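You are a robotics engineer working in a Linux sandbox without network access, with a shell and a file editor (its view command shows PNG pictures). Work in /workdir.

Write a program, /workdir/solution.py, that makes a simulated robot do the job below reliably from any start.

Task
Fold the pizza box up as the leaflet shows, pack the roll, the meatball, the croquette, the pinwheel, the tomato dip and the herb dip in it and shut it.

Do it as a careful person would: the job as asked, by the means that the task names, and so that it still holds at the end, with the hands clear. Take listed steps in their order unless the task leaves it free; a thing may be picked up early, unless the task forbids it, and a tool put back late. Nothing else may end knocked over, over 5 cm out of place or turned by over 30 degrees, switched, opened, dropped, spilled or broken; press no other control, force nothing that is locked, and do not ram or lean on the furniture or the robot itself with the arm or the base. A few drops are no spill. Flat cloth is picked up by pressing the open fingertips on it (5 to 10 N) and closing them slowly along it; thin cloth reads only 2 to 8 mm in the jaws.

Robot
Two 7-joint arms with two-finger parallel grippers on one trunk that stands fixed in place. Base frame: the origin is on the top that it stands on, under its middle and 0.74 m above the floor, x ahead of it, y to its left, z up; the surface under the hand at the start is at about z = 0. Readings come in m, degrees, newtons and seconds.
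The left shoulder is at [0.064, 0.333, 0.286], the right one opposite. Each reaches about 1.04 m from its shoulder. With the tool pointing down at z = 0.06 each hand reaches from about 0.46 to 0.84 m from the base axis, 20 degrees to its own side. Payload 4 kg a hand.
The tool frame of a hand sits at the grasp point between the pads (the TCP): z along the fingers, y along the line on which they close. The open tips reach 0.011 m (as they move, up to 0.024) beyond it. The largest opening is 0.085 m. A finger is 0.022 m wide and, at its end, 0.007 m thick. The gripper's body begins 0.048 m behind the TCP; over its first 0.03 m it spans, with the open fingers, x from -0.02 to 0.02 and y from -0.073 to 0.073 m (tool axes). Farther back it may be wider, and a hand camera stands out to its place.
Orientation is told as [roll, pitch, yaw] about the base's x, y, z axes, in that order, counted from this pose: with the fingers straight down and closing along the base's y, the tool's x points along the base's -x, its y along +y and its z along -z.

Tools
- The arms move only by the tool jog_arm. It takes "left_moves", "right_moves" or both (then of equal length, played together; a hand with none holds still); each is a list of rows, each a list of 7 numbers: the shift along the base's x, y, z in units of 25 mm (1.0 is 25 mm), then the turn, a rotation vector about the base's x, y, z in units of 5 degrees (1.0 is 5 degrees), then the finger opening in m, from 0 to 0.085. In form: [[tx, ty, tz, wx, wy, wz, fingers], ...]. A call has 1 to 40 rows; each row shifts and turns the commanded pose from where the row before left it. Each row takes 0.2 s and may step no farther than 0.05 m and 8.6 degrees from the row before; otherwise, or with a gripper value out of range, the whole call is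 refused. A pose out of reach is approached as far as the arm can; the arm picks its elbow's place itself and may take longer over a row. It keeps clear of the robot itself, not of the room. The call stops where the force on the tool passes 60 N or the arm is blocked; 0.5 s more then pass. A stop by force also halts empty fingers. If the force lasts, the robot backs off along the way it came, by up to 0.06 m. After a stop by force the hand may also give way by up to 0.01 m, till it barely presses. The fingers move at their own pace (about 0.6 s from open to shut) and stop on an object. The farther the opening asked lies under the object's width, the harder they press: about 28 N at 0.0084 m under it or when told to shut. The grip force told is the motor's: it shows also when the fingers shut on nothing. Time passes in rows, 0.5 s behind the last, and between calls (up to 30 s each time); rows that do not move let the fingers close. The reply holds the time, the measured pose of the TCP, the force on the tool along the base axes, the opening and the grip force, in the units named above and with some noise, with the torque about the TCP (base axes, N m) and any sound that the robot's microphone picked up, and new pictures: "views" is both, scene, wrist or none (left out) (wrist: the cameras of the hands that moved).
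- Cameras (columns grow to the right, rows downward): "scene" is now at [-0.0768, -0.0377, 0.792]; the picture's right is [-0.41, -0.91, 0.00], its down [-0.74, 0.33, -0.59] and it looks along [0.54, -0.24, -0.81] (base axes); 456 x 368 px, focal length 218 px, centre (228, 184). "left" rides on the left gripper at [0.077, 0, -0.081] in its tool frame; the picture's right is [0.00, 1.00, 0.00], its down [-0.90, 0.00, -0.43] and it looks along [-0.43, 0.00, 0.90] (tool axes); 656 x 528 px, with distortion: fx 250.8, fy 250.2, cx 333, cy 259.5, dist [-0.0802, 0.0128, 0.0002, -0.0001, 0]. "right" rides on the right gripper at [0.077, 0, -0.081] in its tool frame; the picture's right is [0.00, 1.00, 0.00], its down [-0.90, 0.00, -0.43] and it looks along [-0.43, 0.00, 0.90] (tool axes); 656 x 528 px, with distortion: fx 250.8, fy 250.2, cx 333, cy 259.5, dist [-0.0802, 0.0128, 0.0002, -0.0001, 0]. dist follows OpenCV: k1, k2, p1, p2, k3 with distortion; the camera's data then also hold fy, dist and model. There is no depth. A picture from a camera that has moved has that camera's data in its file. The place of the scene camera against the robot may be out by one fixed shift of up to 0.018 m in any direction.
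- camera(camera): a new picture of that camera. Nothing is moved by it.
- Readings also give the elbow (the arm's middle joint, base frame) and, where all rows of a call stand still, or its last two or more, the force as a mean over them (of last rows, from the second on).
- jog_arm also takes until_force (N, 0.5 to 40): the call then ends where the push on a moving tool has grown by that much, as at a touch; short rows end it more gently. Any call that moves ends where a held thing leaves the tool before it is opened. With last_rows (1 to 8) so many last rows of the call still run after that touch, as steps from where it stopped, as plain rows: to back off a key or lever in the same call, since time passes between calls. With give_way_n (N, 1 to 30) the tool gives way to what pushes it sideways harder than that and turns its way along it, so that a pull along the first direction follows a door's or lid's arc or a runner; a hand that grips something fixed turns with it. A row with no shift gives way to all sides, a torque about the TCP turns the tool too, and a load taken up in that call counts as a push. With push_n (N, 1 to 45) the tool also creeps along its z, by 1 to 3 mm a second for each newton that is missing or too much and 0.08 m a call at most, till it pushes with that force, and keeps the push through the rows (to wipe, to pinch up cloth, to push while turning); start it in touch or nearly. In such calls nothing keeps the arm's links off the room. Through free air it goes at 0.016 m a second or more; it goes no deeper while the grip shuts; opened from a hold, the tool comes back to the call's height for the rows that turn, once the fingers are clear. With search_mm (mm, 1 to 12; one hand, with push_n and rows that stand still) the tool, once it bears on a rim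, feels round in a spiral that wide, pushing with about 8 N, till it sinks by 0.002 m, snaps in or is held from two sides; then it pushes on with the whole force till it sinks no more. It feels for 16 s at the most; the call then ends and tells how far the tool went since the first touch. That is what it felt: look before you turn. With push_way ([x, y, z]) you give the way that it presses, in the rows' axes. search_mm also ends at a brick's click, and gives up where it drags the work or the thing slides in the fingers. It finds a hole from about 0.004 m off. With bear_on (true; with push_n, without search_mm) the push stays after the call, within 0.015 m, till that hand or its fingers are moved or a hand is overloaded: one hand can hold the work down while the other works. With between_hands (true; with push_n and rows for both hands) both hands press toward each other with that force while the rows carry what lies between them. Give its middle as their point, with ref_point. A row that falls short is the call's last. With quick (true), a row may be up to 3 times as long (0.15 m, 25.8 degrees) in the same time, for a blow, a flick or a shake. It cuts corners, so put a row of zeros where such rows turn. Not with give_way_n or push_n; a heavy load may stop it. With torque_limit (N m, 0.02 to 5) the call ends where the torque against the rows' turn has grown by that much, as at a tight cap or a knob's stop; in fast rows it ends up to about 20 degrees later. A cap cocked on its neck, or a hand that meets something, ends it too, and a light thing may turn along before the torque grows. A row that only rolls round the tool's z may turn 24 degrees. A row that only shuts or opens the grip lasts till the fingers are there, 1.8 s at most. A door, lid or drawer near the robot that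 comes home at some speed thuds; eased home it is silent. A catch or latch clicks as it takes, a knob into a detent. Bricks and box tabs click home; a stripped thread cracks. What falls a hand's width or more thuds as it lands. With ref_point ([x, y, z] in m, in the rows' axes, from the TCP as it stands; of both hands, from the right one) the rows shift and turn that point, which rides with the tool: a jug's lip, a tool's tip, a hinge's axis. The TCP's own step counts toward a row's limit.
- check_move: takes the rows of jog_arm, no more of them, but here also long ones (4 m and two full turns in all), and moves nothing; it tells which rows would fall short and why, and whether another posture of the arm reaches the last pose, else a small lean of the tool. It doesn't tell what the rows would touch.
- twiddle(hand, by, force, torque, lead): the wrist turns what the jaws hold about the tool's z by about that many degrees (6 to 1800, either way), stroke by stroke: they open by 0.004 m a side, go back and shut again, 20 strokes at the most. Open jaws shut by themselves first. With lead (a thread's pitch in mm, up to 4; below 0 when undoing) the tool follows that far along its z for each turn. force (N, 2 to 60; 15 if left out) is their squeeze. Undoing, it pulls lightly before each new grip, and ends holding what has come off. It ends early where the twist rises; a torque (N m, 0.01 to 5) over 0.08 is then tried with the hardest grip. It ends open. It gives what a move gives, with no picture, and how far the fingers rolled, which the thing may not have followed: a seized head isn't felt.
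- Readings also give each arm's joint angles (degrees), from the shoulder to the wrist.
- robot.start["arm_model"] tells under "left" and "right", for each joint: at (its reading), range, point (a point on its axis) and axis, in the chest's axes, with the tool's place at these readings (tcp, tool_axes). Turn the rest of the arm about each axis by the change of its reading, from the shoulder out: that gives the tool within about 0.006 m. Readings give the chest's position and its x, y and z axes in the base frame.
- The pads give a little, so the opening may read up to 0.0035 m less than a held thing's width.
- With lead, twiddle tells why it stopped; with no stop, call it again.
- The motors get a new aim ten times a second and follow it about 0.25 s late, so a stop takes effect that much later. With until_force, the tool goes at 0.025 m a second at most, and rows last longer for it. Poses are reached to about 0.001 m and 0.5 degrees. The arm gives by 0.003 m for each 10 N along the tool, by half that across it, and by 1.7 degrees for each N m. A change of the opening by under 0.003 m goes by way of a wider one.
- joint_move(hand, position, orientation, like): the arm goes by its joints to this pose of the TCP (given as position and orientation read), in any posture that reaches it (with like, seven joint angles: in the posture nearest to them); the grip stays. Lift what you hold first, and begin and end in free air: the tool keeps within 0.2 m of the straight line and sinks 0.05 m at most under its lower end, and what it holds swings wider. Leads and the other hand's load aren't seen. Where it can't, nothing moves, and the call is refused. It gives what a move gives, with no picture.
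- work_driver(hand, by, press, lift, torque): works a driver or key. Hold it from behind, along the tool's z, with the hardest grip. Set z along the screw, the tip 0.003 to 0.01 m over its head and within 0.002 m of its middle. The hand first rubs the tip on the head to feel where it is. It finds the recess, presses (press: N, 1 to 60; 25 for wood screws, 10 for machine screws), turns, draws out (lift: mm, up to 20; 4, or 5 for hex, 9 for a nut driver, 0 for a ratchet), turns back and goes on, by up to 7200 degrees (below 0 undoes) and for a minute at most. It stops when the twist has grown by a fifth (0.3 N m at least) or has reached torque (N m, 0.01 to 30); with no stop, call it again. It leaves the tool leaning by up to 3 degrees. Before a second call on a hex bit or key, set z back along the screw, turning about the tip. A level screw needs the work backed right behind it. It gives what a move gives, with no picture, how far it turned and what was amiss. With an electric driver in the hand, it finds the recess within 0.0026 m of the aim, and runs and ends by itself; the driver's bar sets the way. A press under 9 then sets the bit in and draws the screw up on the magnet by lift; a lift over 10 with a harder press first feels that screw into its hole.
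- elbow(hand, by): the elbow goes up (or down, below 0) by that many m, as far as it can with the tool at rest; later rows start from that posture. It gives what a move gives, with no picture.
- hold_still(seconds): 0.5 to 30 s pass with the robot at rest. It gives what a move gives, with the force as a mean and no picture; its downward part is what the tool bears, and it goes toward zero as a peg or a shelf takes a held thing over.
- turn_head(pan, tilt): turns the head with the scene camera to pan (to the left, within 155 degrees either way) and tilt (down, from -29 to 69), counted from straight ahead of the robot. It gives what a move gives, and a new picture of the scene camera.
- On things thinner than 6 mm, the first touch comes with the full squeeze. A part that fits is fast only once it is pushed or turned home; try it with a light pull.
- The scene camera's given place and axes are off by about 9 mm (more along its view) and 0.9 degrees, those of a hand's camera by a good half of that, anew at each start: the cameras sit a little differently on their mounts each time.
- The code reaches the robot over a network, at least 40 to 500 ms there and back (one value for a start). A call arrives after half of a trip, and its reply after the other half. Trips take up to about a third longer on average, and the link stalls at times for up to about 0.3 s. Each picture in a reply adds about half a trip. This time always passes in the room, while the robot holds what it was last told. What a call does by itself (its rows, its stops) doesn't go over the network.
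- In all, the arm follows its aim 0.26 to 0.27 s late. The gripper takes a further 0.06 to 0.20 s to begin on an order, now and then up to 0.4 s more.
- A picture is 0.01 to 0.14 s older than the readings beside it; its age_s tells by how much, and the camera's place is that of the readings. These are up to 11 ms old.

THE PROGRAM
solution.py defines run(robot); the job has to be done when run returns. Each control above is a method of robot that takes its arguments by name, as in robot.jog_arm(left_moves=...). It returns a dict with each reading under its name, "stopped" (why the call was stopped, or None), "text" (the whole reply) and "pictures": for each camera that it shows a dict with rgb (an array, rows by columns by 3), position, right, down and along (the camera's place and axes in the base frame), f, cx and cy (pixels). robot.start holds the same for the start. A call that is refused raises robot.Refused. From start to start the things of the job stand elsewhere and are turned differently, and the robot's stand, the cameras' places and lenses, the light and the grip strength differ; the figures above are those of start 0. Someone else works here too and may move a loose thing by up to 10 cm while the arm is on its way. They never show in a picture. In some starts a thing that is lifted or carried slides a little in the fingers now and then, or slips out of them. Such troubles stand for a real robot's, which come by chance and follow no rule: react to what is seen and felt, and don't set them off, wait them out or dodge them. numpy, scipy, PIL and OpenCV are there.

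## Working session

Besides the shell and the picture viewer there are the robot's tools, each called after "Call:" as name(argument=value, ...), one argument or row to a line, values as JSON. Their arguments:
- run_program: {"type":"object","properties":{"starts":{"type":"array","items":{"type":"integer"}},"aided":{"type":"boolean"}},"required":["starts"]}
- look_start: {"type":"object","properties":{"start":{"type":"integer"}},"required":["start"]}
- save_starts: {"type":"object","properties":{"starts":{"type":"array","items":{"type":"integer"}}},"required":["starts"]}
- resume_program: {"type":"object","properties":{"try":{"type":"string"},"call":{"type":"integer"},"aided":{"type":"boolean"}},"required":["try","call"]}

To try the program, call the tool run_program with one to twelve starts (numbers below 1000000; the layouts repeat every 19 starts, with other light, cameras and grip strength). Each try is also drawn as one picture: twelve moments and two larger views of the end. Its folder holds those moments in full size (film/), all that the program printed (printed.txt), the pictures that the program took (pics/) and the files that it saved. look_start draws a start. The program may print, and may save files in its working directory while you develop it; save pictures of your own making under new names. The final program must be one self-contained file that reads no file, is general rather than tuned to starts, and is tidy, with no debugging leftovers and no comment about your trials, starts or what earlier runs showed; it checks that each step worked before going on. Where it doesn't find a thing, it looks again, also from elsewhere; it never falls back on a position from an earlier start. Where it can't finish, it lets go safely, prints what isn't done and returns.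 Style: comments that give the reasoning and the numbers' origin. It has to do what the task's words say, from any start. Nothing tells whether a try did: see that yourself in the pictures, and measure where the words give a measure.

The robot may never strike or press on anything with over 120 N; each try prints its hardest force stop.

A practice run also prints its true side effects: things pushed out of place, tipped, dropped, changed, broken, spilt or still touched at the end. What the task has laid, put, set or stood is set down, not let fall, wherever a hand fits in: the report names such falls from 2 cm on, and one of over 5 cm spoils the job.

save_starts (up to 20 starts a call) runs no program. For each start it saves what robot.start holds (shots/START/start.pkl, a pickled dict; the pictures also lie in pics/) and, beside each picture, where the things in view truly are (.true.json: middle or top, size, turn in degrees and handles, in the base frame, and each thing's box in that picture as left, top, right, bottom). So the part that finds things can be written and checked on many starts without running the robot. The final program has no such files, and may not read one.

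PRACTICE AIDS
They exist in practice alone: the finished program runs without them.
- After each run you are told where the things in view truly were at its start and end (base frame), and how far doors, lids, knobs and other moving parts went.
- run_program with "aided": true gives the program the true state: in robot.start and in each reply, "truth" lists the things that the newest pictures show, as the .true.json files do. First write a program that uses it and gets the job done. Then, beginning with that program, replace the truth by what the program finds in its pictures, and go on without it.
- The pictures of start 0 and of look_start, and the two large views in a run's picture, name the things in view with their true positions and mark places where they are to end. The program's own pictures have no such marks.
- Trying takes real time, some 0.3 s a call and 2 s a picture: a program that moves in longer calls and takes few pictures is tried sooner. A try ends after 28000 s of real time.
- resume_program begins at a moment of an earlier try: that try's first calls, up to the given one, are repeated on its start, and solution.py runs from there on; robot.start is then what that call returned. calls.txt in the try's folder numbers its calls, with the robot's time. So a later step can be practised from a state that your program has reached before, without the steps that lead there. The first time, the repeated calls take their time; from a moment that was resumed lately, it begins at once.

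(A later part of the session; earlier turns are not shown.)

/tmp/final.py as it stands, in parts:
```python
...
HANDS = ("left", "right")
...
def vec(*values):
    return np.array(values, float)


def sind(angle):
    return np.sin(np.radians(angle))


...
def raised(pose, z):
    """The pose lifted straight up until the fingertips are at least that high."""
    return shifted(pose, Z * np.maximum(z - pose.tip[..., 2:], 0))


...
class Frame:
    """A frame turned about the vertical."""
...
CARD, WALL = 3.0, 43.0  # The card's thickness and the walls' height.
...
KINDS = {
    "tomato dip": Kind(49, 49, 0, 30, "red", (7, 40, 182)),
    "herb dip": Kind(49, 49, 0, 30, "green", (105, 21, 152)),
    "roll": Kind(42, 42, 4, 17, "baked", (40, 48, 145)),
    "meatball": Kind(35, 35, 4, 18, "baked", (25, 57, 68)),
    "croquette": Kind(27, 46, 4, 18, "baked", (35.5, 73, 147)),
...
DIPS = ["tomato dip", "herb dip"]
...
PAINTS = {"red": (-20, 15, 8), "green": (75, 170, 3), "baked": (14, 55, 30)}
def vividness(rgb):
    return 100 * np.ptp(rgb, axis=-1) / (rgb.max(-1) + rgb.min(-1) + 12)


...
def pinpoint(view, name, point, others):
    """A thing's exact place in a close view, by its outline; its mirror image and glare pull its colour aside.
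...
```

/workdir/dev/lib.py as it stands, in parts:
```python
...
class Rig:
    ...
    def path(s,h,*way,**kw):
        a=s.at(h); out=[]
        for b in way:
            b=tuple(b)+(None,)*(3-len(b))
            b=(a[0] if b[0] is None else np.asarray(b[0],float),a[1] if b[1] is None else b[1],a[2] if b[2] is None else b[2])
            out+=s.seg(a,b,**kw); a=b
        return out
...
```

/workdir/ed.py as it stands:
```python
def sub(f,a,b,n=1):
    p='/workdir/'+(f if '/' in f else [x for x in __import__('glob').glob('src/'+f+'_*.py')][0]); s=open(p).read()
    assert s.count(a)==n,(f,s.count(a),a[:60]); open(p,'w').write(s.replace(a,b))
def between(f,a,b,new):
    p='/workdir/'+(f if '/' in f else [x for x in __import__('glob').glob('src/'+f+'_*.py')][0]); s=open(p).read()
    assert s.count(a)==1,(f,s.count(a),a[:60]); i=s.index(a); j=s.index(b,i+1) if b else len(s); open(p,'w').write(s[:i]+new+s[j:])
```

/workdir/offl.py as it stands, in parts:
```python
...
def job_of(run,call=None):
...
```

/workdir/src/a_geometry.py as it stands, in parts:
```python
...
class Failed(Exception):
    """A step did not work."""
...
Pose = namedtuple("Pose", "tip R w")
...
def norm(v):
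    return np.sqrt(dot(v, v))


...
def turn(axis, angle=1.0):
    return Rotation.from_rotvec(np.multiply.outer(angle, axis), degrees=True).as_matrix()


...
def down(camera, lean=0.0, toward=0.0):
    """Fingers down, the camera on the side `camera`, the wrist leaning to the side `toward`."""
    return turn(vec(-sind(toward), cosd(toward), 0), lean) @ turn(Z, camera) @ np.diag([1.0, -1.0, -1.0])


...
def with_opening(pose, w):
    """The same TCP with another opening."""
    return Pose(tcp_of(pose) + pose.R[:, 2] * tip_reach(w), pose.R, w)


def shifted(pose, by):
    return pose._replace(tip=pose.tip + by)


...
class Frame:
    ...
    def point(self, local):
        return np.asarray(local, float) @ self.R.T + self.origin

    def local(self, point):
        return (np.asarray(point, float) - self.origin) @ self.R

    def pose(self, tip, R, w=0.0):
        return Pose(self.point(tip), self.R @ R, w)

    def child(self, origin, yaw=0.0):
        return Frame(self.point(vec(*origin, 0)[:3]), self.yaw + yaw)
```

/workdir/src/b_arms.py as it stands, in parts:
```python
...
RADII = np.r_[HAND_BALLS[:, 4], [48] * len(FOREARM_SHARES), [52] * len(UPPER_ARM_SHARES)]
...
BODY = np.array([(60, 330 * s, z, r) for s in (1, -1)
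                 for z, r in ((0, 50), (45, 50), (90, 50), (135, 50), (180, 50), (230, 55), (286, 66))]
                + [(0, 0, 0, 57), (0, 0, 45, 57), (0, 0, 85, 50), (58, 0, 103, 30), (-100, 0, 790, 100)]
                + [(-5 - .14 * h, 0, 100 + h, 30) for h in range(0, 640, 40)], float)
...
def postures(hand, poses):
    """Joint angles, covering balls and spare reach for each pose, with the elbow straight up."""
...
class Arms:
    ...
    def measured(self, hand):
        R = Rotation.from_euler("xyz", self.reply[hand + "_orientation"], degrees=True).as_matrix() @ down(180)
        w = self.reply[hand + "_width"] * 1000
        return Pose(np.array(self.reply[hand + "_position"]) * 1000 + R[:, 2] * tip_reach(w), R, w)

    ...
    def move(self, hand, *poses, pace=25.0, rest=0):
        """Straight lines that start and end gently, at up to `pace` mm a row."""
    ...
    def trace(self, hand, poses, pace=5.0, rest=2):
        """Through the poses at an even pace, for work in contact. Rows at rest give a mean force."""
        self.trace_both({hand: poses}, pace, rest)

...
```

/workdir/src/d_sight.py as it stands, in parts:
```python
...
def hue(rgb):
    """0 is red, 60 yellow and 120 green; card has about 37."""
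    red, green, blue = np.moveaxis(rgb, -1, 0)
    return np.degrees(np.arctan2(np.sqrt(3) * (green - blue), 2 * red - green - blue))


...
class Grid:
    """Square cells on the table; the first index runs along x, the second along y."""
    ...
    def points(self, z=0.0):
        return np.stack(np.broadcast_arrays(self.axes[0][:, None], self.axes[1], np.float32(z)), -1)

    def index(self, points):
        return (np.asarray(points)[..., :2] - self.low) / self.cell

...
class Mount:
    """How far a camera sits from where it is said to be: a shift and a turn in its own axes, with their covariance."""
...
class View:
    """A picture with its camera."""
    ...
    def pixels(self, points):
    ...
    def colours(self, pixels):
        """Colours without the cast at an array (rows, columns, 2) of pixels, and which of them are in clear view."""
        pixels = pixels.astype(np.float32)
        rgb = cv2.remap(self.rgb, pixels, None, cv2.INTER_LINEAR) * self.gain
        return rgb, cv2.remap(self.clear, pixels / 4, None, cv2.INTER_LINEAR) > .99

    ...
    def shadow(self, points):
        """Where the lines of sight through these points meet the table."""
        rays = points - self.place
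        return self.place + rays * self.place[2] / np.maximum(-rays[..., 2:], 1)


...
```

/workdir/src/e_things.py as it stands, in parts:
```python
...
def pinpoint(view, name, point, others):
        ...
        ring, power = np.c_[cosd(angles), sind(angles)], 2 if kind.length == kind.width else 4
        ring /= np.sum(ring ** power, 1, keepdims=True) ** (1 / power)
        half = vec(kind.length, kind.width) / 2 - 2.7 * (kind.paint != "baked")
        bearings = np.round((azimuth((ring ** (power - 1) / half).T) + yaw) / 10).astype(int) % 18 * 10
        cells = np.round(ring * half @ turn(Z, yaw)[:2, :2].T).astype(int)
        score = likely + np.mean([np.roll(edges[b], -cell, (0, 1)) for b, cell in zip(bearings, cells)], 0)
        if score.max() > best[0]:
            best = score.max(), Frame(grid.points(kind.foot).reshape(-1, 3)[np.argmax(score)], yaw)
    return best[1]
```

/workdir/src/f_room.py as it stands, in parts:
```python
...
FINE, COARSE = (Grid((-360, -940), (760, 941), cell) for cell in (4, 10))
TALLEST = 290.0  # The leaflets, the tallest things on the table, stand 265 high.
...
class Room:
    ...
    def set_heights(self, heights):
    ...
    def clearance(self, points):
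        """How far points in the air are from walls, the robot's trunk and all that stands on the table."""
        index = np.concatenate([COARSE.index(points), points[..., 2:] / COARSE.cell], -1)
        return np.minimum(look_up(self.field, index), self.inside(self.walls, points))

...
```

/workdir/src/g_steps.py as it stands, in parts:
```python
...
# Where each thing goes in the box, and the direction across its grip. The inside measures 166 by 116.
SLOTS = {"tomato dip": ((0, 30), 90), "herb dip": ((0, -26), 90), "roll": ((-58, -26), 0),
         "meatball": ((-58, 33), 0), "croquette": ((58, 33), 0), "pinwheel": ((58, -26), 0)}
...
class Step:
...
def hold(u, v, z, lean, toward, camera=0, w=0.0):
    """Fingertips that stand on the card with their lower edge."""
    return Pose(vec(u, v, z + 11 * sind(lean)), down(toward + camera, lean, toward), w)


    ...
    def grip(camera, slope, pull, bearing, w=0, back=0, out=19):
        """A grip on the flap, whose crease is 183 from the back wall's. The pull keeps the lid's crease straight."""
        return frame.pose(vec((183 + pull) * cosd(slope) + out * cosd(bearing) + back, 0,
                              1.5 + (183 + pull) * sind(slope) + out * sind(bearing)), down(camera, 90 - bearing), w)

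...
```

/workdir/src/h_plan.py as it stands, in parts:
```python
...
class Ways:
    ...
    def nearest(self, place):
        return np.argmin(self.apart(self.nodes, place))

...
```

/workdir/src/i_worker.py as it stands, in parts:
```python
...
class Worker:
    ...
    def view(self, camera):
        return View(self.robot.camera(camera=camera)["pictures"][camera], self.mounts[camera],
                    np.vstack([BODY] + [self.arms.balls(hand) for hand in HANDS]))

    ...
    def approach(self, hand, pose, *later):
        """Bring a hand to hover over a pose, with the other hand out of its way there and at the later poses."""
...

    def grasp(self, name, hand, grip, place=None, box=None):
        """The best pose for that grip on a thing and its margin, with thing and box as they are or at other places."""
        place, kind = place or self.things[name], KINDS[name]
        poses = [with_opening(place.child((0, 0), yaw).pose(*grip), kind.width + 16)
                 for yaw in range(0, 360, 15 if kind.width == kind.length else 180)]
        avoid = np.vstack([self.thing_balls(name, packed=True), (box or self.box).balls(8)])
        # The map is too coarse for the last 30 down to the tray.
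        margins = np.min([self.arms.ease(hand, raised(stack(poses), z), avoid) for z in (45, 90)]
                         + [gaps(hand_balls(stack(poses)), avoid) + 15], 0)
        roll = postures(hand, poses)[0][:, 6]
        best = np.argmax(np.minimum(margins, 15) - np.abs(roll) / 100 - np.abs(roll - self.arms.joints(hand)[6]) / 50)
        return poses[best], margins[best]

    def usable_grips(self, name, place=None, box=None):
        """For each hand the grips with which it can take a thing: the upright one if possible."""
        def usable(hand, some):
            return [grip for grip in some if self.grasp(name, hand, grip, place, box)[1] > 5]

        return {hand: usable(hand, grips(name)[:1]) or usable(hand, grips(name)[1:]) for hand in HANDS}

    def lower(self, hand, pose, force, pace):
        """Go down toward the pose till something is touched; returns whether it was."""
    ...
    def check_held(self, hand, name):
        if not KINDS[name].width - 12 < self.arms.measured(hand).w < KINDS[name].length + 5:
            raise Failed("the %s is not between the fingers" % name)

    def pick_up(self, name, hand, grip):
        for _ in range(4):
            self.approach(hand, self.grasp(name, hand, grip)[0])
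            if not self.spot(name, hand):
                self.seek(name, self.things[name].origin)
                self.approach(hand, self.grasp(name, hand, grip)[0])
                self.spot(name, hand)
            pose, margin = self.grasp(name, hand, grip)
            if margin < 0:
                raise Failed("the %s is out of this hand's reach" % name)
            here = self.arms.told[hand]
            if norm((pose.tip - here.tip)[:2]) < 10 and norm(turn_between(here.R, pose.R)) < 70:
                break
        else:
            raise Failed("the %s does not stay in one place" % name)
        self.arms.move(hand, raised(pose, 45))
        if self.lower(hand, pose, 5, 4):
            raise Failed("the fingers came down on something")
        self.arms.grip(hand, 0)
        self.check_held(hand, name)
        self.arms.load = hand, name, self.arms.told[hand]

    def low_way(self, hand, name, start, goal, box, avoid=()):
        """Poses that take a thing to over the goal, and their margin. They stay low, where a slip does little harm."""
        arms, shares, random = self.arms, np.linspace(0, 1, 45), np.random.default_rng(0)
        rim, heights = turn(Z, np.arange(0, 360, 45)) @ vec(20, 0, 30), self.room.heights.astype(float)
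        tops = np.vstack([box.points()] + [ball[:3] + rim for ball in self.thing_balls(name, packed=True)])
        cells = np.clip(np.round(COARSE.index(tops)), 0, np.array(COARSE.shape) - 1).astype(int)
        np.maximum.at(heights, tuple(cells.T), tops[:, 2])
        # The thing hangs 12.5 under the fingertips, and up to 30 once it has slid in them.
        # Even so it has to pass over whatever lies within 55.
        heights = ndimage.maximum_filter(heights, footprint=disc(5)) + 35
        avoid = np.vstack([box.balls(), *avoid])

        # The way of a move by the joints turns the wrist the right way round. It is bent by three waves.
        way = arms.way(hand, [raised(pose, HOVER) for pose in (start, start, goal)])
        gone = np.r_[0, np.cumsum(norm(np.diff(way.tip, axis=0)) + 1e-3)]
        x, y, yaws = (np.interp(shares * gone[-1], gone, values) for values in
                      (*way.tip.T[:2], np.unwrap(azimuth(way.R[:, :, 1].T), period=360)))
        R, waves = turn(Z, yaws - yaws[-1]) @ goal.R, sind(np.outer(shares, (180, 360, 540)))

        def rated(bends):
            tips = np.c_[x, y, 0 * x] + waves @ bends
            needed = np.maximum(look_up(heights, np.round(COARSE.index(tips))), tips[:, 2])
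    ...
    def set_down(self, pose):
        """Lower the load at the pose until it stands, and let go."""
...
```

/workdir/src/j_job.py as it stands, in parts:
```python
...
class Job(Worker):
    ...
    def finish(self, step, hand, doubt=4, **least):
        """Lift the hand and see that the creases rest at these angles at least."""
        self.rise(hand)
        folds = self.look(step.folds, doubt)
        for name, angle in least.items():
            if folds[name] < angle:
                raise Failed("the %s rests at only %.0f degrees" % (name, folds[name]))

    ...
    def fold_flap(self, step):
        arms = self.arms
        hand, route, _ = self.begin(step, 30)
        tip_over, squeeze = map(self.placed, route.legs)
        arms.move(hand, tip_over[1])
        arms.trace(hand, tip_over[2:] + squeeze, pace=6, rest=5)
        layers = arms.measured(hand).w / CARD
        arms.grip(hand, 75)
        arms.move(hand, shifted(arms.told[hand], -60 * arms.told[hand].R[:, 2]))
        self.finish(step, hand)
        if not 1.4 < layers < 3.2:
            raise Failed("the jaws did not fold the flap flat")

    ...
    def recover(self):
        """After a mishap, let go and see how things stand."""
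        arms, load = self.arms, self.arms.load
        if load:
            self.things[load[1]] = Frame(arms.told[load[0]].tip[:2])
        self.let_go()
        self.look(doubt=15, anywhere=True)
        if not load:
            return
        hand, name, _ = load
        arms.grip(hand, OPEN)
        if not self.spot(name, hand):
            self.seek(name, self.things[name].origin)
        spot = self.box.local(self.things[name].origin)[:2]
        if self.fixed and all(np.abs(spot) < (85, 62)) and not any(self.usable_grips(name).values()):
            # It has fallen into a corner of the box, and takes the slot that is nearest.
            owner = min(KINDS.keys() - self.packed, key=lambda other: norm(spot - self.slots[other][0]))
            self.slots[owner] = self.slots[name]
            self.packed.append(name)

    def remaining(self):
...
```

```bash
cd /workdir && cat t27.py | head -40; cat mk.sh; grep -n "def ease" -A22 src/b_arms.py; sed -n 1,200p harness.py 2>/dev/null | grep -n "hist\|pickle\|state" | head -30; ls *.py | tr '\n' ' '
```

```text
from offl import *
for run in sys.argv[1:]:
    j=job_of(run); t=time.time()
    try:
        st=plan_stations(j.arms,j.remaining(),j.box,j.thing_balls(*DIPS))
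        b=st[-1][0].folded({"back wall": 43, "lid": 10, "flap": 96,**dict.fromkeys(WINGS,48)})
        print(run,f'{time.time()-t:.0f}s',' | '.join(f"({b.origin[0]:.0f},{b.origin[1]:.0f},{b.yaw:.0f}) {len(ss)}" for b,w,ss in st),'tuck',round(best_margin(j.arms,j.closing[0],b,j.thing_balls(*DIPS))),flush=True)
    except Failed as e: print(run,e,flush=True)
#!/bin/bash
# mk.sh [stop=TEXT] [detail=f,g] [RUN CALL]
cd /workdir; python3 - "$@" <<'P'
import sys,pickle,glob,zlib
o=dict(x.split('=',1) for x in sys.argv[1:] if '=' in x); a=[x for x in sys.argv[1:] if '=' not in x]; r=None
if a:
    h=pickle.load(open('runs/'+a[0].replace('_','_start')+'/hist.pkl','rb')); r=zlib.compress(pickle.dumps((h[int(a[1])],h['room'])))
open('solution.py','w').write(''.join(open(f).read() for f in sorted(glob.glob('src/[a-j]*.py')))+f'RESUME={r!r}\nSTOP={o.get("stop")!r}\nDETAIL={o.get("detail","").split(",")!r}\n'+open('dev/harness.py').read())
P
python3 -m py_compile solution.py
120:    def ease(self, hand, poses, avoid=None, bent=12):
121-        """For each pose the smallest margin, mm or about as many degrees, to any limit or obstacle."""
122-        joints, balls, spare = postures(hand, poses)
123-        margins = [((JOINT_LIMITS - np.abs(joints)) * vec(1, 1, 1, 4, 1, 2, 1)).min(-1),
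124-                   (self.room.clearance(balls) - RADII).min(-1),
125-                   # A nearly straight wrist or elbow makes the joints race.
126-                   2 * (joints[..., 5] - bent), spare - 12]
127-        margins += [norm((balls - postures(hand, pose)[1]) * vec(1, 1, .3)).max(-1) - 15
128-                    for pose in self.unreached[hand]]
129-        return np.min(margins + ([] if avoid is None else [gaps(balls, avoid)]), 0)
130-
131-    def send(self, paths, **options):
132-        """One call with a pose for each row. Returns why it stopped, if it did."""
133-        for hand, path in paths.items():
134-            options[hand + "_moves"] = [
135-                np.r_[(tcp_of(pose) - tcp_of(last)) / 25, turn_between(last.R, pose.R) / 5,
136-                      np.clip(pose.w, 0, OPEN) / 1000].tolist() for last, pose in zip([self.told[hand]] + path, path)]
137-        self.reply = self.robot.jog_arm(**options)
138-        self.told.update({hand: path[-1] for hand, path in paths.items()})
139-        self.clicks += sum(heard.count("click") for heard in re.findall("heard:.*", self.reply["text"]))
140-        short = "out of reach" in self.reply["text"]
141-        # Rows count from the commanded pose, which a stop sets back to where the hands are.
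142-        for hand in HANDS if self.reply["stopped"] else paths if short else ():
e1.py ed.py final_v1.py final_v2.py g.py geo.py k0.py last.py maps.py mont.py mp.py off.py offl.py solution.py t1.py t10.py t11.py t12.py t13.py t14.py t15.py t16.py t17.py t18.py t19.py t2.py t20.py t21.py t22.py t23.py t24.py t25.py t26.py t27.py t28.py t29.py t3.py t30.py t31.py t32.py t33.py t34.py t35.py t36.py t4.py t5.py t6.py t7.py t8.py t9.py tab.py vl.py vo.py vs.py vt.py 
```

```bash
cd /workdir && cat offl.py; cat dev/harness.py
```

```text
import glob,pickle,time,sys
exec(''.join(open(f).read() for f in sorted(glob.glob('/workdir/src/[a-j]*.py'))))
np.set_printoptions(precision=1,suppress=True,linewidth=200)
_G=[]
def job_of(run,call=None):
    h=pickle.load(open('/workdir/runs/'+run.replace('_','_start')+'/hist.pkl','rb')); room=h['room']
    ks=sorted(k for k in h if k!='room'); d=h[call or ks[0]]
    j=object.__new__(Job); j.room=Room(); j.arms=object.__new__(Arms); j.arms.room=j.room; j.arms.unreached={h:[] for h in HANDS}
    if not _G: _G.extend([folding_steps(),closing_steps()])
    j.folding,j.closing=_G; j.slots=dict(SLOTS); j.mounts={}
    j.box=Box(*d['box']); j.things={k:Frame(*f) for k,f in d['things'].items()}
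    for c,m in d['mounts'].items(): vars(j.mounts.setdefault(c,Mount(c))).update(m)
    j.arms.told={h:Pose(*p) for h,p in d['told'].items()}; vars(j).update(d['plain'])
    j.arms.reply={h+'_joint angles':postures(h,j.arms.told[h])[0] for h in HANDS}
    j.room.table=room[0]; j.room.free=room[1].astype(float); j.room.set_heights(room[2])
    return j
# ---- development harness
import pickle, sys, time, zlib
np.set_printoptions(precision=1,suppress=True,linewidth=200)
_log=open('log.txt','w'); _pics=open('views.pkl','wb')
def note(*a): print(*[round(float(x),1) if isinstance(x,(float,np.floating)) else x for x in a],file=_log,flush=True)
class Spy:
    def __init__(s,robot): s.r=robot; s.start=robot.start; s.Refused=robot.Refused; s.n=0; s.job=None; s.seen={}; s.recent=[]
    def __getattr__(s,name):
        def call(**kw):
            s.n+=1
            try: r=getattr(s.r,name)(**kw)
            except s.Refused as e:
                note(f'#{s.n} REFUSED',name,e); raise
            if name in('jog_arm','joint_move'):
                j=s.job; j.arms.reply=r; f=sys._getframe(1)
                while f.f_locals.get('self') is j.arms: f=f.f_back
                B=j.box; t=f'#{s.n} {r["clock"]:.0f}s {f.f_code.co_name} '
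                quiet=True
                for h in HANDS:
                    if h+'_moves' in kw or kw.get('hand')==h:
                        m=j.arms.measured(h); F=B.R.T@j.arms.force(h)
                        t+=f'{h[0]}{B.local(m.tip)} '+(f'w{m.w:.1f} F{F} ' if name=='jog_arm' else f'JM{np.round(j.arms.joints(h)).astype(int)}')
                        quiet&=norm(F)<2 or f.f_code.co_name=='press'
                    elif j.holder==h and name=='jog_arm': t+=f'H{norm(j.arms.force(h)):.0f} '
                ex=[l[:140] for l in r['text'].split('\n') if not l.startswith(('left_','right_','clock','chest','head','stops so')) and 'joints allow' not in l]
                note(('!' if ex else '.' if quiet else '-')+t,*ex)
            for c,p in (r.get('pictures') or {}).items():
                s.seen.update({t['name']:t for t in r.get('truth') or []}); s.recent.append(s.n)
                pickle.dump(dict(n=s.n,name=c,cam=dict(p,rgb=cv2.imencode('.jpg',p['rgb'][...,::-1],[1,96,cv2.IMWRITE_JPEG_SAMPLING_FACTOR,cv2.IMWRITE_JPEG_SAMPLING_FACTOR_444])[1]),truth=r.get('truth'),reply={k:v for k,v in s.job.arms.reply.items() if k not in('pictures','truth')}),_pics); _pics.flush()
            return r
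        return call
def true_box(seen):
    b=seen.get('pizza box')
    if not b: return None
    P=[(vec(0,-1.75),b['centre'])]+[(vec(*v),seen['pizza box '+n][k]) for n,k,v in (('inside','top',(0,0)),('left side','pivot',(-96.5,-1.75)),('right side','pivot',(96.5,-1.75)),('front wall','pivot',(0,-78.2)),('back wall','pivot',(0,74.7))) if 'pizza box '+n in seen]
    a=np.array([p[0] for p in P]);c=np.array([p[1][:2] for p in P])*1000
    ys=b['yaw']+np.linspace(-.5,.5,21); e=[np.var(c-a@turn(Z,y)[:2,:2].T,0).sum()+.1*(y-b['yaw'])**2 for y in ys]; y=ys[np.argmin(e)]
    return Box((c-a@turn(Z,y)[:2,:2].T).mean(0),y,{k[10:].replace('lid ',''):v['now'] for k,v in seen.items() if k.startswith('pizza box') and 'now' in v})
def _ab(n): return ''.join(x[0] for x in n.split()).upper()
_fit=fit_box; _fits=[]
def fit_box(*a,**k):
    r=_fit(*a,**k); _fits.append(r); return r
_look=Worker.look; _last={}
def look(self,expected=None,*a,**k):
    s=self.robot; s.seen={}; s.recent=[]; _fits.clear(); before=self.box
    try: return _look(self,expected,*a,**k)
    finally:
        b=self.box; T=true_box(s.seen)
        pickle.dump(dict(look=s.n,views=list(s.recent),before=(before.origin,before.yaw,before.folds),expected=expected,fixed=self.fixed,args=(a,k),mounts={c:vars(m) for c,m in self.mounts.items()},after=(b.origin,b.yaw,b.folds)),_pics); _pics.flush()
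        t=f'L#{s.n} ({b.origin[0]:.0f},{b.origin[1]:.0f},{b.yaw:.1f}) met'+'/'.join(f'{f[1]*100:.0f}' for f in _fits)
        if T: t+=f' err{T.local(b.origin)[:2]} {wrap(b.yaw-T.yaw):.1f}'
        for n in CREASES:
            tr=T.folds[n] if T and any(q[10:].replace('lid ','')==n for q in s.seen) else None
            if abs(b.folds[n]-_last.get(n,0))>5 or n in (expected or {}) or (tr is not None and abs(tr-b.folds[n])>7): _last[n]=b.folds[n]; t+=f' {_ab(n)}={b.folds[n]:.0f}'+('' if tr is None else f'({tr:.0f})')
        note(t)
Worker.look=look
def _tn(self,r):
    S=self.robot.seen
    note(f'T#{self.robot.n}',*[f"{n[:3]}({f.origin[0]:.0f},{f.origin[1]:.0f})"+(f"e{norm((f.origin-np.array(S[n]['centre'])*1000)[:2]):.1f}"+(f"y{(f.yaw-S[n]['yaw']+90)%180-90:.0f}" if n=='croquette' else '')+(f" tilt{S[n]['tilt']} z{S[n]['centre'][2]}" if S[n].get('tilt',0)>8 else '') if n in S else '') for n,f in r.items()])
_find=Worker.find; _spot=Worker.spot
def find(self,*a):
    r=_find(self,*a); _tn(self,r); return r
def spot(self,name,*a,**k):
    self.robot.seen={}; r=_spot(self,name,*a,**k); _tn(self,{name:self.things[name]})
    if not r: note('FAILED spot',name)
    return r
Worker.find=find; Worker.spot=spot
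_plan=plan_stations
def plan_stations(*a):
    t=time.process_time(); st=_plan(*a)
    note(f'PLAN {time.process_time()-t:.0f}s',' | '.join(f"({b.origin[0]:.0f},{b.origin[1]:.0f},{b.yaw:.0f}) {len(ss)}" for b,w,ss in st)); return st
_trace=Arms.trace
def trace(self,hand,poses,*a,**k):
    if sys._getframe(1).f_code.co_name not in DETAIL: return _trace(self,hand,poses,*a,**k)
    for p in poses:
        _trace(self,hand,[p],*a,**k); s=self.robot; s.seen={}
        for c in HANDS: s.camera(camera=c)
        F={k[10:].replace('lid ',''):v['now'] for k,v in s.seen.items() if k.startswith('pizza box') and 'now' in v}
        note('  ',*[f'{_ab(n)}={v:.0f}' for n,v in F.items() if abs(v-_last.get('t'+n,0))>1.5]); _last.update({'t'+n:v for n,v in F.items() if abs(v-_last.get('t'+n,0))>1.5})
Arms.trace=trace
_hist={}
def mark(j,name):
    note(f'== {name} at call {j.robot.n}')
    P=lambda f:(f.origin,f.yaw)
    if 'room' not in _hist: _hist['room']=(j.room.table,j.room.free.clip(-99,99).astype(np.int8),j.room.heights.astype(np.int16))
    _hist[j.robot.n]=dict(n=j.robot.n,box=(*P(j.box),j.box.folds),things={k:P(f) for k,f in j.things.items()},mounts={c:dict(vars(m)) for c,m in j.mounts.items()},told={h:tuple(p) for h,p in j.arms.told.items()},plain=dict(packed=list(j.packed),fixed=j.fixed,done=list(j.done),holder=j.holder,hover=j.hover))
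    pickle.dump(_hist,open('hist.pkl','wb'))
def _wrap(name,label):
    f=getattr(Job,name)
    def g(self,*a):
        n=self.robot.n
        try: r=f(self,*a)
        except Failed as e: note(f'FAILED #{self.robot.n}',label(*a),':',e); raise (SystemError('stop') if STOP and STOP in label(*a) else e)
        if self.robot.n>n: mark(self,label(*a))
        if STOP and STOP in label(*a): raise SystemError('stop')
        return r
    setattr(Job,name,g)
def _restore(j):
    d,room=pickle.loads(zlib.decompress(RESUME)); j.robot.n=d['n']; j.box=Box(*d['box']); j.things={k:Frame(*f) for k,f in d['things'].items()}
    for c,m in d['mounts'].items(): vars(j.mounts.setdefault(c,Mount(c))).update(m)
    j.arms.told={h:Pose(*p) for h,p in d['told'].items()}; vars(j).update(d['plain'])
    j.room.table=room[0]; j.room.free=room[1].astype(float); j.room.heights=room[2]; j.room.set_heights(room[2])
if RESUME: Job.survey=_restore
_wrap('do',lambda s:s.name); _wrap('survey',lambda:'survey'); _wrap('clear_way',lambda s:'cleared'); _wrap('move_box',lambda g:'moved')
def run(robot):
    import traceback, resource
    spy=Spy(robot); j=spy.job=Job(spy)
    try: j.work(); note('DONE')
    except Exception as e: note('EXC',repr(e),[f'{f.name}:{f.lineno}' for f in traceback.extract_tb(e.__traceback__)][1:])
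    try: j.let_go()
    except Exception as e: note('EXC2',repr(e))
    note('END',f'{j.arms.reply["clock"]:.0f}s cpu {time.process_time():.0f} mem {resource.getrusage(0).ru_maxrss//1024}')
_both=Arms.trace_both
def trace_both(self,routes,*a,**k):
    if sys._getframe(1).f_code.co_name+'2' not in DETAIL: return _both(self,routes,*a,**k)
    for i in range(len(routes['left'])):
        _both(self,{h:[r[i]] for h,r in routes.items()},*a,**k); s=self.robot; s.seen={}
        for c in HANDS+('scene',): s.camera(camera=c)
        T=true_box(s.seen); B=s.job.box
        if T: note('  ',B.local(T.origin)[:2],wrap(T.yaw-B.yaw),*[f'{_ab(n)}={T.folds[n]:.0f}' for n in ['back wall','lid']+WINGS])
Arms.trace_both=trace_both
```

```bash
cd /workdir && cat > t37.py <<'EOF'
from offl import *
j=job_of('088_312',682); name='herb dip'
j.things[name]=Frame((153,496))
kind=KINDS[name]
for hand in HANDS:
    for lean,cam in ((0,0),(18,0),(18,180),(32,0),(32,180),(45,180)):
        g=hold(-6*sind(lean),0,12.5-kind.foot,lean,0,cam,kind.width)
        p,m=j.grasp(name,hand,g)
        J,balls,spare=postures(hand,[raised(p,45),raised(p,90)])
        print(hand,lean,cam,round(m),J[0],(j.room.clearance(balls)-RADII).min(-1),(j.room.clearance(balls)-RADII).argmin(-1))
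print(j.room.heights[tuple(slice(int(c)-7,int(c)+8) for c in COARSE.index(vec(153,496,0)[None])[0])].astype(int))
import pickle
f=open('runs/088_start310/views.pkl','rb')
while True:
    try: d=pickle.load(f)
    except EOFError: break
    if d.get('n') in (685,688,723):
        print(d['n'],d['name'],[t for t in d['truth'] if 'herb' in t['name']], d['cam']['position'])
        cv2.imwrite(f'w{d["n"]}.png',cv2.imdecode(d['cam']['rgb'],1))
cv2.imwrite('v1.png',np.hstack([cv2.imread(f'w{n}.png') for n in (685,688,723)]))
EOF
python t37.py; sed -n 1,30p src/b_arms.py
```

```text
left 0 0 -29 [-60.7  19.5   0.  151.4  -0.    9.2 120.7] [-11.   -4.2] [5 6]
left 18 0 -11 [-80.4  26.4   0.  140.8 -24.   29.  -16.9] [-11.   -2.4] [0 0]
left 18 180 -11 [-80.4  26.4   0.  140.8 -24.   29.  163.1] [-11.   -2.4] [0 5]
left 32 0 -11 [-18.3  33.7   0.  142.4  43.9  34.8   5.2] [-11.   -5.7] [5 5]
left 32 180 -11 [ -25.1   34.4    0.   136.7   32.7   39.2 -170.9] [-11. -11.] [0 0]
left 45 180 -11 [ -27.2   44.9    0.   123.    23.    55.9 -173.4] [-11. -11.] [1 0]
right 0 0 -118 [83.6 83.9  0.   0.3 -0.  95.8 21.4] [-11.   -1.7] [0 1]
right 18 0 -18 [  82.7   83.5    0.     2.3   -2.3   76.4 -172.5] [-11.    8.3] [0 5]
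right 18 180 -18 [82.7 83.5  0.   2.3 -2.3 76.4  7.5] [-11.    8.3] [5 0]
right 32 0 -11 [  75.2   72.     0.    35.3  -28.2   52.3 -121.8] [-11.   -3.9] [5 5]
right 32 180 -11 [ 78.2  66.9   0.   47.2 -22.3  38.9  40.9] [-11.    2.5] [0 0]
right 45 180 -11 [ 69.   78.1   0.   29.7 -47.8  60.7  86.2] [-11.   -1.8] [0 0]
[[  0   0   0   0   0   0  15  25  45  65  65  65  65  55  45]
 [  0   0   0   0   0  15  25  45  55  75  65  65  55  55  45]
 [  0   0   0   0   0  15  35  55  75  75  75  65  55  45  45]
 [  0   0   0   0   0  25  45  65  65  75  65  55  55  55  45]
 [  0   0   0   0   0  35  65  75  65  65  65  65  55  55  55]
 [  0   0   0   0   0   0  75  75  75  75  65  65  65  95  85]
 [  0   0   0   0   0   0   0  75  75  75  75 105 115  95  95]
 [  0   0   0   0   0   0   0  75  85 115 115 115 115 115  95]
 [  0   0   0   0   0   0   0  85 115 125 115 115 115 115  85]
 [  0   0   0   0   0   0  15  45 125 125 125 115 115  55  45]
 [  0   0   0   0   0  15  35  55  65 125  65  65  55  45  45]
 [  0   0   0   0   0  25  55  65  65  65  65  55  55  45  45]
 [  0   0   0   0   0  35  55  55  65  65  65  55  55  55  45]
 [  0   0   0   0   0  15  35  55  65  65  65  65  55  55  55]
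 [  0   0   0   0   0   0  25  35  45  65  65  55  55  55  45]]
685 left [{'name': 'herb dip', 'centre': [0.396, 0.105, 0.022], 'size': [0.049, 0.049, 0.03], 'yaw': -75.0, 'tilt': 80, 'foot_top_z': [-0.009, 0.054]}] [0.4 0.  0.2]
688 left [{'name': 'herb dip', 'centre': [0.396, 0.105, 0.022], 'size': [0.049, 0.049, 0.03], 'yaw': -75.0, 'tilt': 80, 'foot_top_z': [-0.009, 0.054]}] [0.4 0.  0.2]
723 left [{'name': 'herb dip', 'centre': [0.396, 0.105, 0.022], 'size': [0.049, 0.049, 0.03], 'yaw': -75.0, 'tilt': 80, 'foot_top_z': [-0.009, 0.054]}] [0.3 0.  0.2]
# ---------------------------------------------------------------- the arms

# From robot.start["arm_model"] with all joints at zero: a ball shoulder, an elbow and a ball wrist.
UPPER_ARM, FOREARM, WRIST_TO_TCP = 420.8, 314.3, 309.5
SIDE = {"left": 1, "right": -1}
SHOULDER = {hand: vec(60, 330 * SIDE[hand], 285.8) for hand in HANDS}
JOINT_LIMITS = vec(170, 121, 170, 144, 165, 115, 163)

# Balls that cover a hand, as seen by the other hand's camera:
# x, y, the share of the opening that adds to y, z from the TCP when shut, radius.
FINGER_BALLS = np.array([(0, 4, .5, 13, 11), (0, 5, .5, -6, 13), (0, 16, .5, -26, 17),
                         (0, 34, .27, -45, 17), (0, 48, .1, -64, 16)])
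HAND_BALLS = np.vstack([FINGER_BALLS, FINGER_BALLS * vec(1, -1, -1, 1, 1),
                        [(0, 0, 0, -68, 30), (0, 0, 0, -100, 41), (77, 0, 0, -92, 30), (55, 0, 0, -125, 25)],
                        [(0, 0, 0, z, 46) for z in (-140, -182, -225, -267, -WRIST_TO_TCP)]])
FOREARM_SHARES = np.linspace(0, 6 / 7, 7)[:, None]
UPPER_ARM_SHARES = np.linspace(.4, .88, 5)[:, None]
RADII = np.r_[HAND_BALLS[:, 4], [48] * len(FOREARM_SHARES), [52] * len(UPPER_ARM_SHARES)]

# Balls (x, y, z, radius) that cover the arms' feet, the head's post with its foot, and the head.
BODY = np.array([(60, 330 * s, z, r) for s in (1, -1)
                 for z, r in ((0, 50), (45, 50), (90, 50), (135, 50), (180, 50), (230, 55), (286, 66))]
                + [(0, 0, 0, 57), (0, 0, 45, 57), (0, 0, 85, 50), (58, 0, 103, 30), (-100, 0, 790, 100)]
                + [(-5 - .14 * h, 0, 100 + h, 30) for h in range(0, 640, 40)], float)


def hand_balls(pose):
    x, y, share, z, _ = HAND_BALLS.T
    w = np.asarray(pose.w)[..., None]
    pulled_back = (tip_reach(0) - tip_reach(w)) * np.abs(2 * share)
```

View /workdir/v1.png

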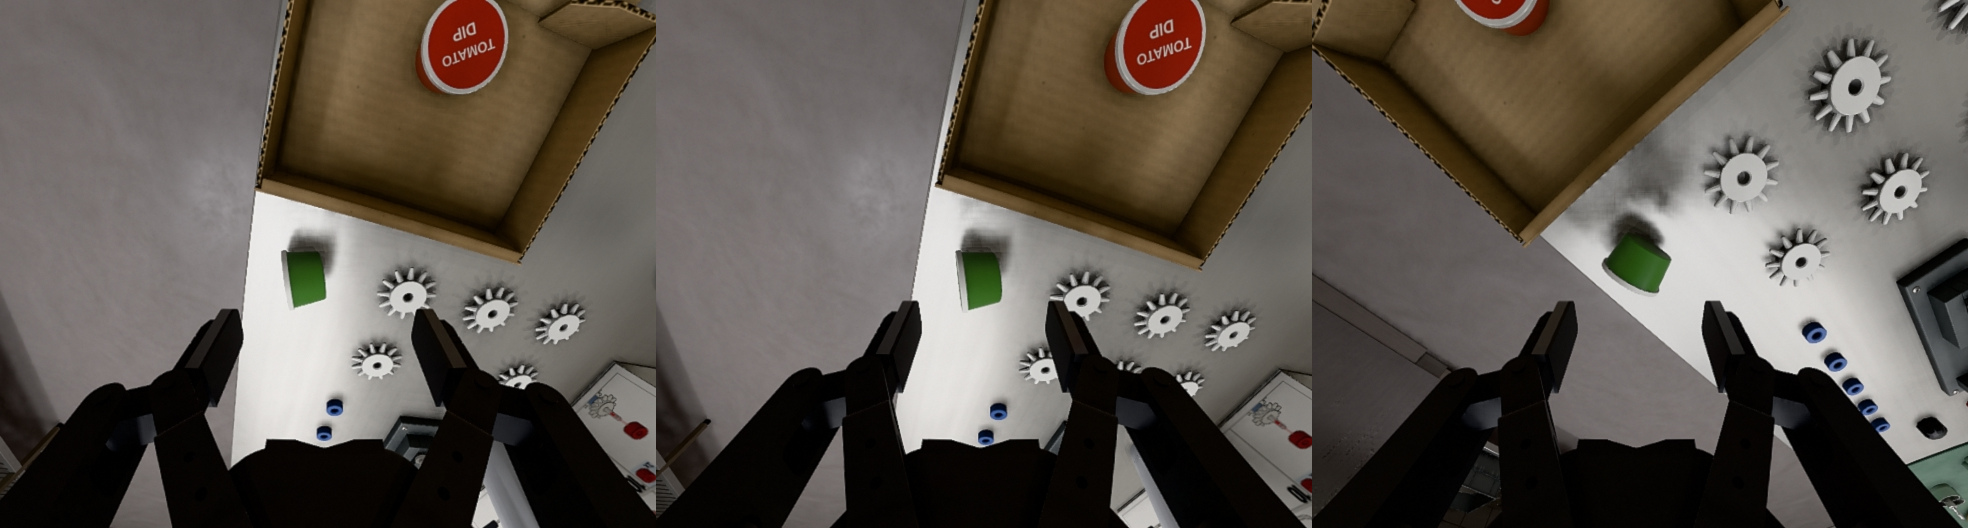

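```bash
cd /workdir && cp -r src src_v3 && grep -n "def raise_back" -A12 src/j_job.py && cat > e1.py <<'EOF'
from ed import *
sub('e', '''    return best[1]

''', '''    return best[1]


def find_lying(view, name, point):
    """If the dip at the point lies on its side: a frame under its middle with x toward its lid. Otherwise None."""
    grid = Grid(point - 60, point + 60, 1)
    rgb, clear = view.colours(view.pixels(grid.points(22)))
    low, high, least = PAINTS[KINDS[name].paint]
    paint = clear * (low < hue(rgb)) * (hue(rgb) < high) * vividness(rgb)
    # Its mirror image in the table is less than half as vivid.
    patch = ndimage.binary_opening(paint > max(least, .5 * np.percentile(paint, 97)), iterations=2)
    if patch.sum() < 600:
        return None
    ring = turn(Z, np.arange(0, 360, 10)) @ X
    # The painted cup about its middle, from its foot to its label; on its side it leans by 80 degrees.
    cup = np.vstack([radius * ring + z * Z for radius, z in ((17.5, -15), (22.5, 12), (21.8, 15))])
    seen, fits = (view.shadow(grid.points(22)[patch]) @ ring.T).max(0), []
    for tilt, yaw in [(0, 0)] + [(80, yaw) for yaw in range(0, 360, 4)]:
        middle = vec(*point[:2], 22 if tilt else 15)
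        # An outline is told by how far it reaches in each direction; shift and blur are fitted.
        excess = seen - (view.shadow(cup @ (turn(Z, yaw) @ turn(Y, tilt)).T + middle) @ ring.T).max(0)
        (*shift, _), (misfit,), *_ = np.linalg.lstsq(ring + Z, excess, rcond=None)
        fits.append((misfit, tilt, Frame(middle[:2] + vec(*shift) * (1 - middle[2] / view.place[2]), yaw)))
    _, tilt, frame = min(fits, key=lambda fit: fit[0])
    return frame if tilt else None

''')
sub('i', '''    def grasp(self, name, hand, grip, place=None, box=None):
        """The best pose for that grip on a thing and its margin, with thing and box as they are or at other places."""
        place, kind = place or self.things[name], KINDS[name]
        poses = [with_opening(place.child((0, 0), yaw).pose(*grip), kind.width + 16)
                 for yaw in range(0, 360, 15 if kind.width == kind.length else 180)]
''', '''    def grasp(self, name, hand, grip, place=None, box=None, yaws=None):
        """The best pose for that grip on a thing and its margin, with thing and box as they are or at other places."""
        place, kind = place or self.things[name], KINDS[name]
        poses = [with_opening(place.child((0, 0), yaw).pose(*grip), kind.width + 16)
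                 for yaw in yaws or range(0, 360, 15 if kind.width == kind.length else 180)]
''')
sub('i', '''                self.spot(name, hand)
            pose, margin''', '''                if not self.spot(name, hand) and name in DIPS:
                    lying = find_lying(self.view(hand), name, self.things[name].origin)
                    if lying:
                        self.stand_up(name, lying)
                        continue
            pose, margin''')
sub('i', '''            raise Failed("the %s does not stay in one place" % name)
        self.arms.move(hand, raised(pose, 45))
        if self.lower(hand, pose, 5, 4):
            raise Failed("the fingers came down on something")
        self.arms.grip(hand, 0)
        self.check_held(hand, name)
        self.arms.load = hand, name, self.arms.told[hand]
''', '''            raise Failed("the %s does not stay in one place" % name)
        self.take(name, hand, pose)

    def take(self, name, hand, pose):
        self.arms.move(hand, raised(pose, 60))
        if self.lower(hand, pose, 5, 4):
            raise Failed("the fingers came down on something")
        self.arms.grip(hand, 0)
        self.check_held(hand, name)
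        self.arms.load = hand, name, self.arms.told[hand]

    def stand_up(self, name, lying):
        """Turn a dip that lies on its side up by 55 of its 80 degrees; from there it settles on its foot."""
        def on_rim(middle, R):
            return Pose(middle + 12 * R[:, 2], R, 0.0)

        options = []
        for hand, (lean, camera) in itertools.product(HANDS, [(0, 0), *itertools.product((15, 28, 40), (0, 180))]):
            before, first = self.grasp(name, hand, on_rim(vec(12, 0, 24), down(camera, lean)), lying, yaws=[0])
            after, second = self.grasp(name, hand, on_rim(vec(8, 0, 32), down(camera, lean - 55)), lying)
            options.append((min(first, second), hand, before, after))
        margin, hand, before, after = max(options, key=lambda option: option[0])
        if margin < 0:
            raise Failed("the %s lies on its side where no hand can stand it up" % name)
        self.approach(hand, before)
        self.take(name, hand, before)
        self.approach(hand, with_opening(after, 0))
        self.set_down(after)
''')
sub('j', '''        spot = self.box.local(self.things[name].origin)[:2]
        if self.fixed and all(np.abs(spot) < (85, 62)) and not any(self.usable_grips(name).values()):
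            # It has fallen into a corner of the box, and takes the slot that is nearest.
            owner = min(KINDS.keys() - self.packed, key=lambda other: norm(spot - self.slots[other][0]))
            self.slots[owner] = self.slots[name]
            self.packed.append(name)
''', '''        if any(self.usable_grips(name).values()):
            return
        spot = self.box.local(self.things[name].origin)[:2]
        if self.fixed and all(np.abs(spot) < (85, 62)):
            # It has fallen into a corner of the box, and takes the slot that is nearest.
            owner = min(KINDS.keys() - self.packed, key=lambda other: norm(spot - self.slots[other][0]))
            self.slots[owner] = self.slots[name]
            self.packed.append(name)
        else:
            # The map only has upper bounds for heights. The thing lies in plain view, so all is low around it.
            near = norm(COARSE.points() - self.things[name].origin) < 100
            self.room.set_heights(np.minimum(self.room.heights, np.where(near, 15, TALLEST)))
''')
sub('j', '''        arms.trace(hand, tip_over[2:] + squeeze, pace=6, rest=5)
        layers = arms.measured(hand).w / CARD
        arms.grip(hand, 75)
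        arms.move(hand, shifted(arms.told[hand], -60 * arms.told[hand].R[:, 2]))
''', '''        try:
            arms.trace(hand, tip_over[2:] + squeeze, pace=6, rest=5)
            layers = arms.measured(hand).w / CARD
        finally:
            self.unhook(hand, 75, 60)
''')
EOF
python e1.py; grep -n "^def turn(" -A10 src/a_geometry.py; grep -n "^class Grid" -A22 src/*.py
```

```text
176:    def raise_back(self, step):
177-        arms = self.arms
178-        hand, route, _ = self.begin(step, 30)
179-        take, swing = map(self.placed, route.legs)
180-        arms.move(hand, *take)
181-        if arms.grip(hand, 0) < 1.5:
182-            raise Failed("the fingers missed the flap")
183-        arms.trace(hand, swing, pace=6)
184-        arms.grip(hand, 60)
185-        arms.move(hand, shifted(arms.told[hand], -45 * arms.told[hand].R[:, 2]))
186-        self.finish(step, hand, **{"back wall": 25})
187-
188-    def fold_flap(self, step):
70:def turn(axis, angle=1.0):
71-    return Rotation.from_rotvec(np.multiply.outer(angle, axis), degrees=True).as_matrix()
72-
73-
74-def turn_between(first, second):
75-    return Rotation.from_matrix(second @ first.T).as_rotvec(degrees=True)
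76-
77-
78-def down(camera, lean=0.0, toward=0.0):
79-    """Fingers down, the camera on the side `camera`, the wrist leaning to the side `toward`."""
80-    return turn(vec(-sind(toward), cosd(toward), 0), lean) @ turn(Z, camera) @ np.diag([1.0, -1.0, -1.0])
src/d_sight.py:23:class Grid:
src/d_sight.py-24-    """Square cells on the table; the first index runs along x, the second along y."""
src/d_sight.py-25-
src/d_sight.py-26-    def __init__(self, low, high, cell):
src/d_sight.py-27-        self.low, self.cell = vec(*low[:2]), cell
src/d_sight.py-28-        self.axes = [np.arange(a, b, cell, dtype=np.float32) for a, b in zip(low[:2], high[:2])]
src/d_sight.py-29-        self.shape = tuple(map(len, self.axes))
src/d_sight.py-30-
src/d_sight.py-31-    def points(self, z=0.0):
src/d_sight.py-32-        return np.stack(np.broadcast_arrays(self.axes[0][:, None], self.axes[1], np.float32(z)), -1)
src/d_sight.py-33-
src/d_sight.py-34-    def index(self, points):
src/d_sight.py-35-        return (np.asarray(points)[..., :2] - self.low) / self.cell
src/d_sight.py-36-
src/d_sight.py-37-    def paint(self, polygons):
src/d_sight.py-38-        mask = np.zeros(self.shape, np.uint8)
src/d_sight.py-39-        for polygon in polygons:
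src/d_sight.py-40-            cv2.fillPoly(mask, [np.round(self.index(polygon)[:, ::-1]).astype(np.int32)], 1)
src/d_sight.py-41-        return mask
src/d_sight.py-42-
src/d_sight.py-43-
src/d_sight.py-44-class Mount:
src/d_sight.py-45-    """How far a camera sits from where it is said to be: a shift and a turn in its own axes, with their covariance."""
```

```bash
cd /workdir && cat > e1.py <<'EOF'
from ed import *
sub('j', '''        arms.trace(hand, swing, pace=6)
        arms.grip(hand, 60)
        arms.move(hand, shifted(arms.told[hand], -45 * arms.told[hand].R[:, 2]))
        self.finish(step, hand, **{"back wall": 25})
''', '''        try:
            arms.trace(hand, swing, pace=6)
        finally:
            self.unhook(hand, 60, 45)
        self.finish(step, hand, **{"back wall": 25})

    def unhook(self, hand, opening, back):
        """Draw a hand off the lid along its fingers, also after a mishap: any other way it would drag the box."""
        arms = self.arms
        arms.grip(hand, opening)
        arms.move(hand, shifted(arms.told[hand], -back * arms.told[hand].R[:, 2]))
''')
EOF
python e1.py; cat > t38.py <<'EOF'
from offl import *
import os
bad=0;n=0
for run in sys.argv[1:]:
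  for dd in sorted(glob.glob(f'runs/{run}*')):
    f=open(dd+'/views.pkl','rb'); h=pickle.load(open(dd+'/hist.pkl','rb')); k=min(k for k in h if k!='room')
    mounts={}
    for c,m in h[k]['mounts'].items(): vars(mounts.setdefault(c,Mount(c))).update(m)
    while True:
        try: d=pickle.load(f)
        except EOFError: break
        if 'n' not in d or d['name']=='scene' or d['n']<k: continue
        r=d['reply']; p=np.array(r[d['name']+'_position'])*1000
        for t in d['truth'] or []:
            if t['name'] in DIPS and norm((np.array(t['centre'])*1000-p)[:2])<35 and p[2]>70 and t['centre'][2]<.03 and r[d['name']+'_width']>.06:
                cam=dict(d['cam'],rgb=cv2.imdecode(d['cam']['rgb'],1)[...,::-1])
                a=object.__new__(Arms); a.reply=r; a.told={x:a.measured(x) for x in HANDS}
                v=View(cam,mounts[d['name']],np.vstack([BODY]+[a.balls(x) for x in HANDS]))
                c=np.array(t['centre'])*1000; c[2]=0
                L=find_lying(v,t['name'],c+vec(3,-2,0)); P=pinpoint(v,t['name'],c,[]); n+=1
                if L or t.get('tilt',0)>8: print(os.path.basename(dd),d['n'],t['name'],t.get('tilt'),t['yaw'],L and (L.origin-c,L.yaw),'pin',P and P.origin-c)
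print(n)
EOF
python t38.py 088 078
```

```text
088_start308 703 tomato dip 0 -29.0 (array([16.4,  9.2,  0. ]), 116) pin [0. 1. 0.]
088_start308 707 tomato dip 0 -29.0 (array([19.2,  9.5,  0. ]), 116) pin [0. 0. 0.]
088_start308 710 tomato dip 0 -29.0 (array([19.2,  9.5,  0. ]), 116) pin [0. 0. 0.]
088_start310 48 herb dip 0 -91.0 (array([ 6.3, -2.2,  0. ]), 144) pin [ 1. -1.  0.]
088_start310 685 herb dip 80 -75.0 (array([-3.1, -1. ,  0. ]), 20) pin [  0. -18.   0.]
088_start310 688 herb dip 80 -75.0 (array([-3.1, -1.3,  0. ]), 20) pin None
088_start310 723 herb dip 80 -75.0 (array([-1.3, -0.6,  0. ]), 16) pin None
088_start313 57 herb dip 0 -110.0 (array([1.1, 0.7, 0. ]), -104) pin [ 0. -1.  0.]
088_start315 610 tomato dip 0 -17.0 (array([-3.5,  0.8,  0. ]), 12) pin [ 0. -2.  0.]
078_start108 48 herb dip 0 136.0 (array([-1.1,  0.1,  0. ]), -24) pin [-1.  0.  0.]
078_start112 642 herb dip 0 2.0 (array([-4.4, -0.4,  0. ]), 36) pin [0. 0. 0.]
078_start201 33 tomato dip 0 6.0 (array([ 0.6, -0.1,  0. ]), 164) pin [1. 0. 0.]
078_start201 657 herb dip 0 -102.0 (array([1.8, 3.6, 0. ]), -116) pin [ 0. -2.  0.]
078_start213 712 tomato dip 0 -118.0 (array([-0.3,  1.2,  0. ]), -108) pin [-1. -2.  0.]
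078_start213 731 herb dip 0 -165.0 (array([ 5.3, -0.4,  0. ]), -168) pin [-1.  0.  0.]
75
```

```bash
cd /workdir && sed -e 's/^from offl import \*/from offl import *\nimport inspect\nsrc=open("src\/e_things.py").read(); exec(src[src.index("def find_lying"):].replace("    return frame if tilt","    global LAST; LAST=(round((_\/36)**.5,2),round((fits[0][0]\/36)**.5,2),int(patch.sum()))\\n    return frame if tilt"))/' -e "s/'pin',P and P.origin-c/LAST/" t38.py > t39.py && python t39.py 088 078
```

```text
088_start308 703 tomato dip 0 -29.0 (array([16.4,  9.2,  0. ]), 116) (np.float64(7.52), np.float64(8.8), 1531)
088_start308 707 tomato dip 0 -29.0 (array([19.2,  9.5,  0. ]), 116) (np.float64(8.33), np.float64(9.63), 1532)
088_start308 710 tomato dip 0 -29.0 (array([19.2,  9.5,  0. ]), 116) (np.float64(8.37), np.float64(9.67), 1536)
088_start310 48 herb dip 0 -91.0 (array([ 6.3, -2.2,  0. ]), 144) (np.float64(1.55), np.float64(1.92), 835)
088_start310 685 herb dip 80 -75.0 (array([-3.1, -1. ,  0. ]), 20) (np.float64(1.24), np.float64(3.06), 1223)
088_start310 688 herb dip 80 -75.0 (array([-3.1, -1.3,  0. ]), 20) (np.float64(1.21), np.float64(3.23), 1191)
088_start310 723 herb dip 80 -75.0 (array([-1.3, -0.6,  0. ]), 16) (np.float64(1.32), np.float64(2.75), 1355)
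088_start313 57 herb dip 0 -110.0 (array([1.1, 0.7, 0. ]), -104) (np.float64(1.61), np.float64(1.88), 979)
088_start315 610 tomato dip 0 -17.0 (array([-3.5,  0.8,  0. ]), 12) (np.float64(1.44), np.float64(1.62), 884)
078_start108 48 herb dip 0 136.0 (array([-1.1,  0.1,  0. ]), -24) (np.float64(2.81), np.float64(2.82), 1093)
078_start112 642 herb dip 0 2.0 (array([-4.4, -0.4,  0. ]), 36) (np.float64(1.87), np.float64(2.34), 930)
078_start201 33 tomato dip 0 6.0 (array([ 0.6, -0.1,  0. ]), 164) (np.float64(2.64), np.float64(2.64), 1314)
078_start201 657 herb dip 0 -102.0 (array([1.8, 3.6, 0. ]), -116) (np.float64(2.72), np.float64(3.6), 754)
078_start213 712 tomato dip 0 -118.0 (array([-0.3,  1.2,  0. ]), -108) (np.float64(1.87), np.float64(2.62), 832)
078_start213 731 herb dip 0 -165.0 (array([ 5.3, -0.4,  0. ]), -168) (np.float64(2.19), np.float64(3.29), 717)
75
```

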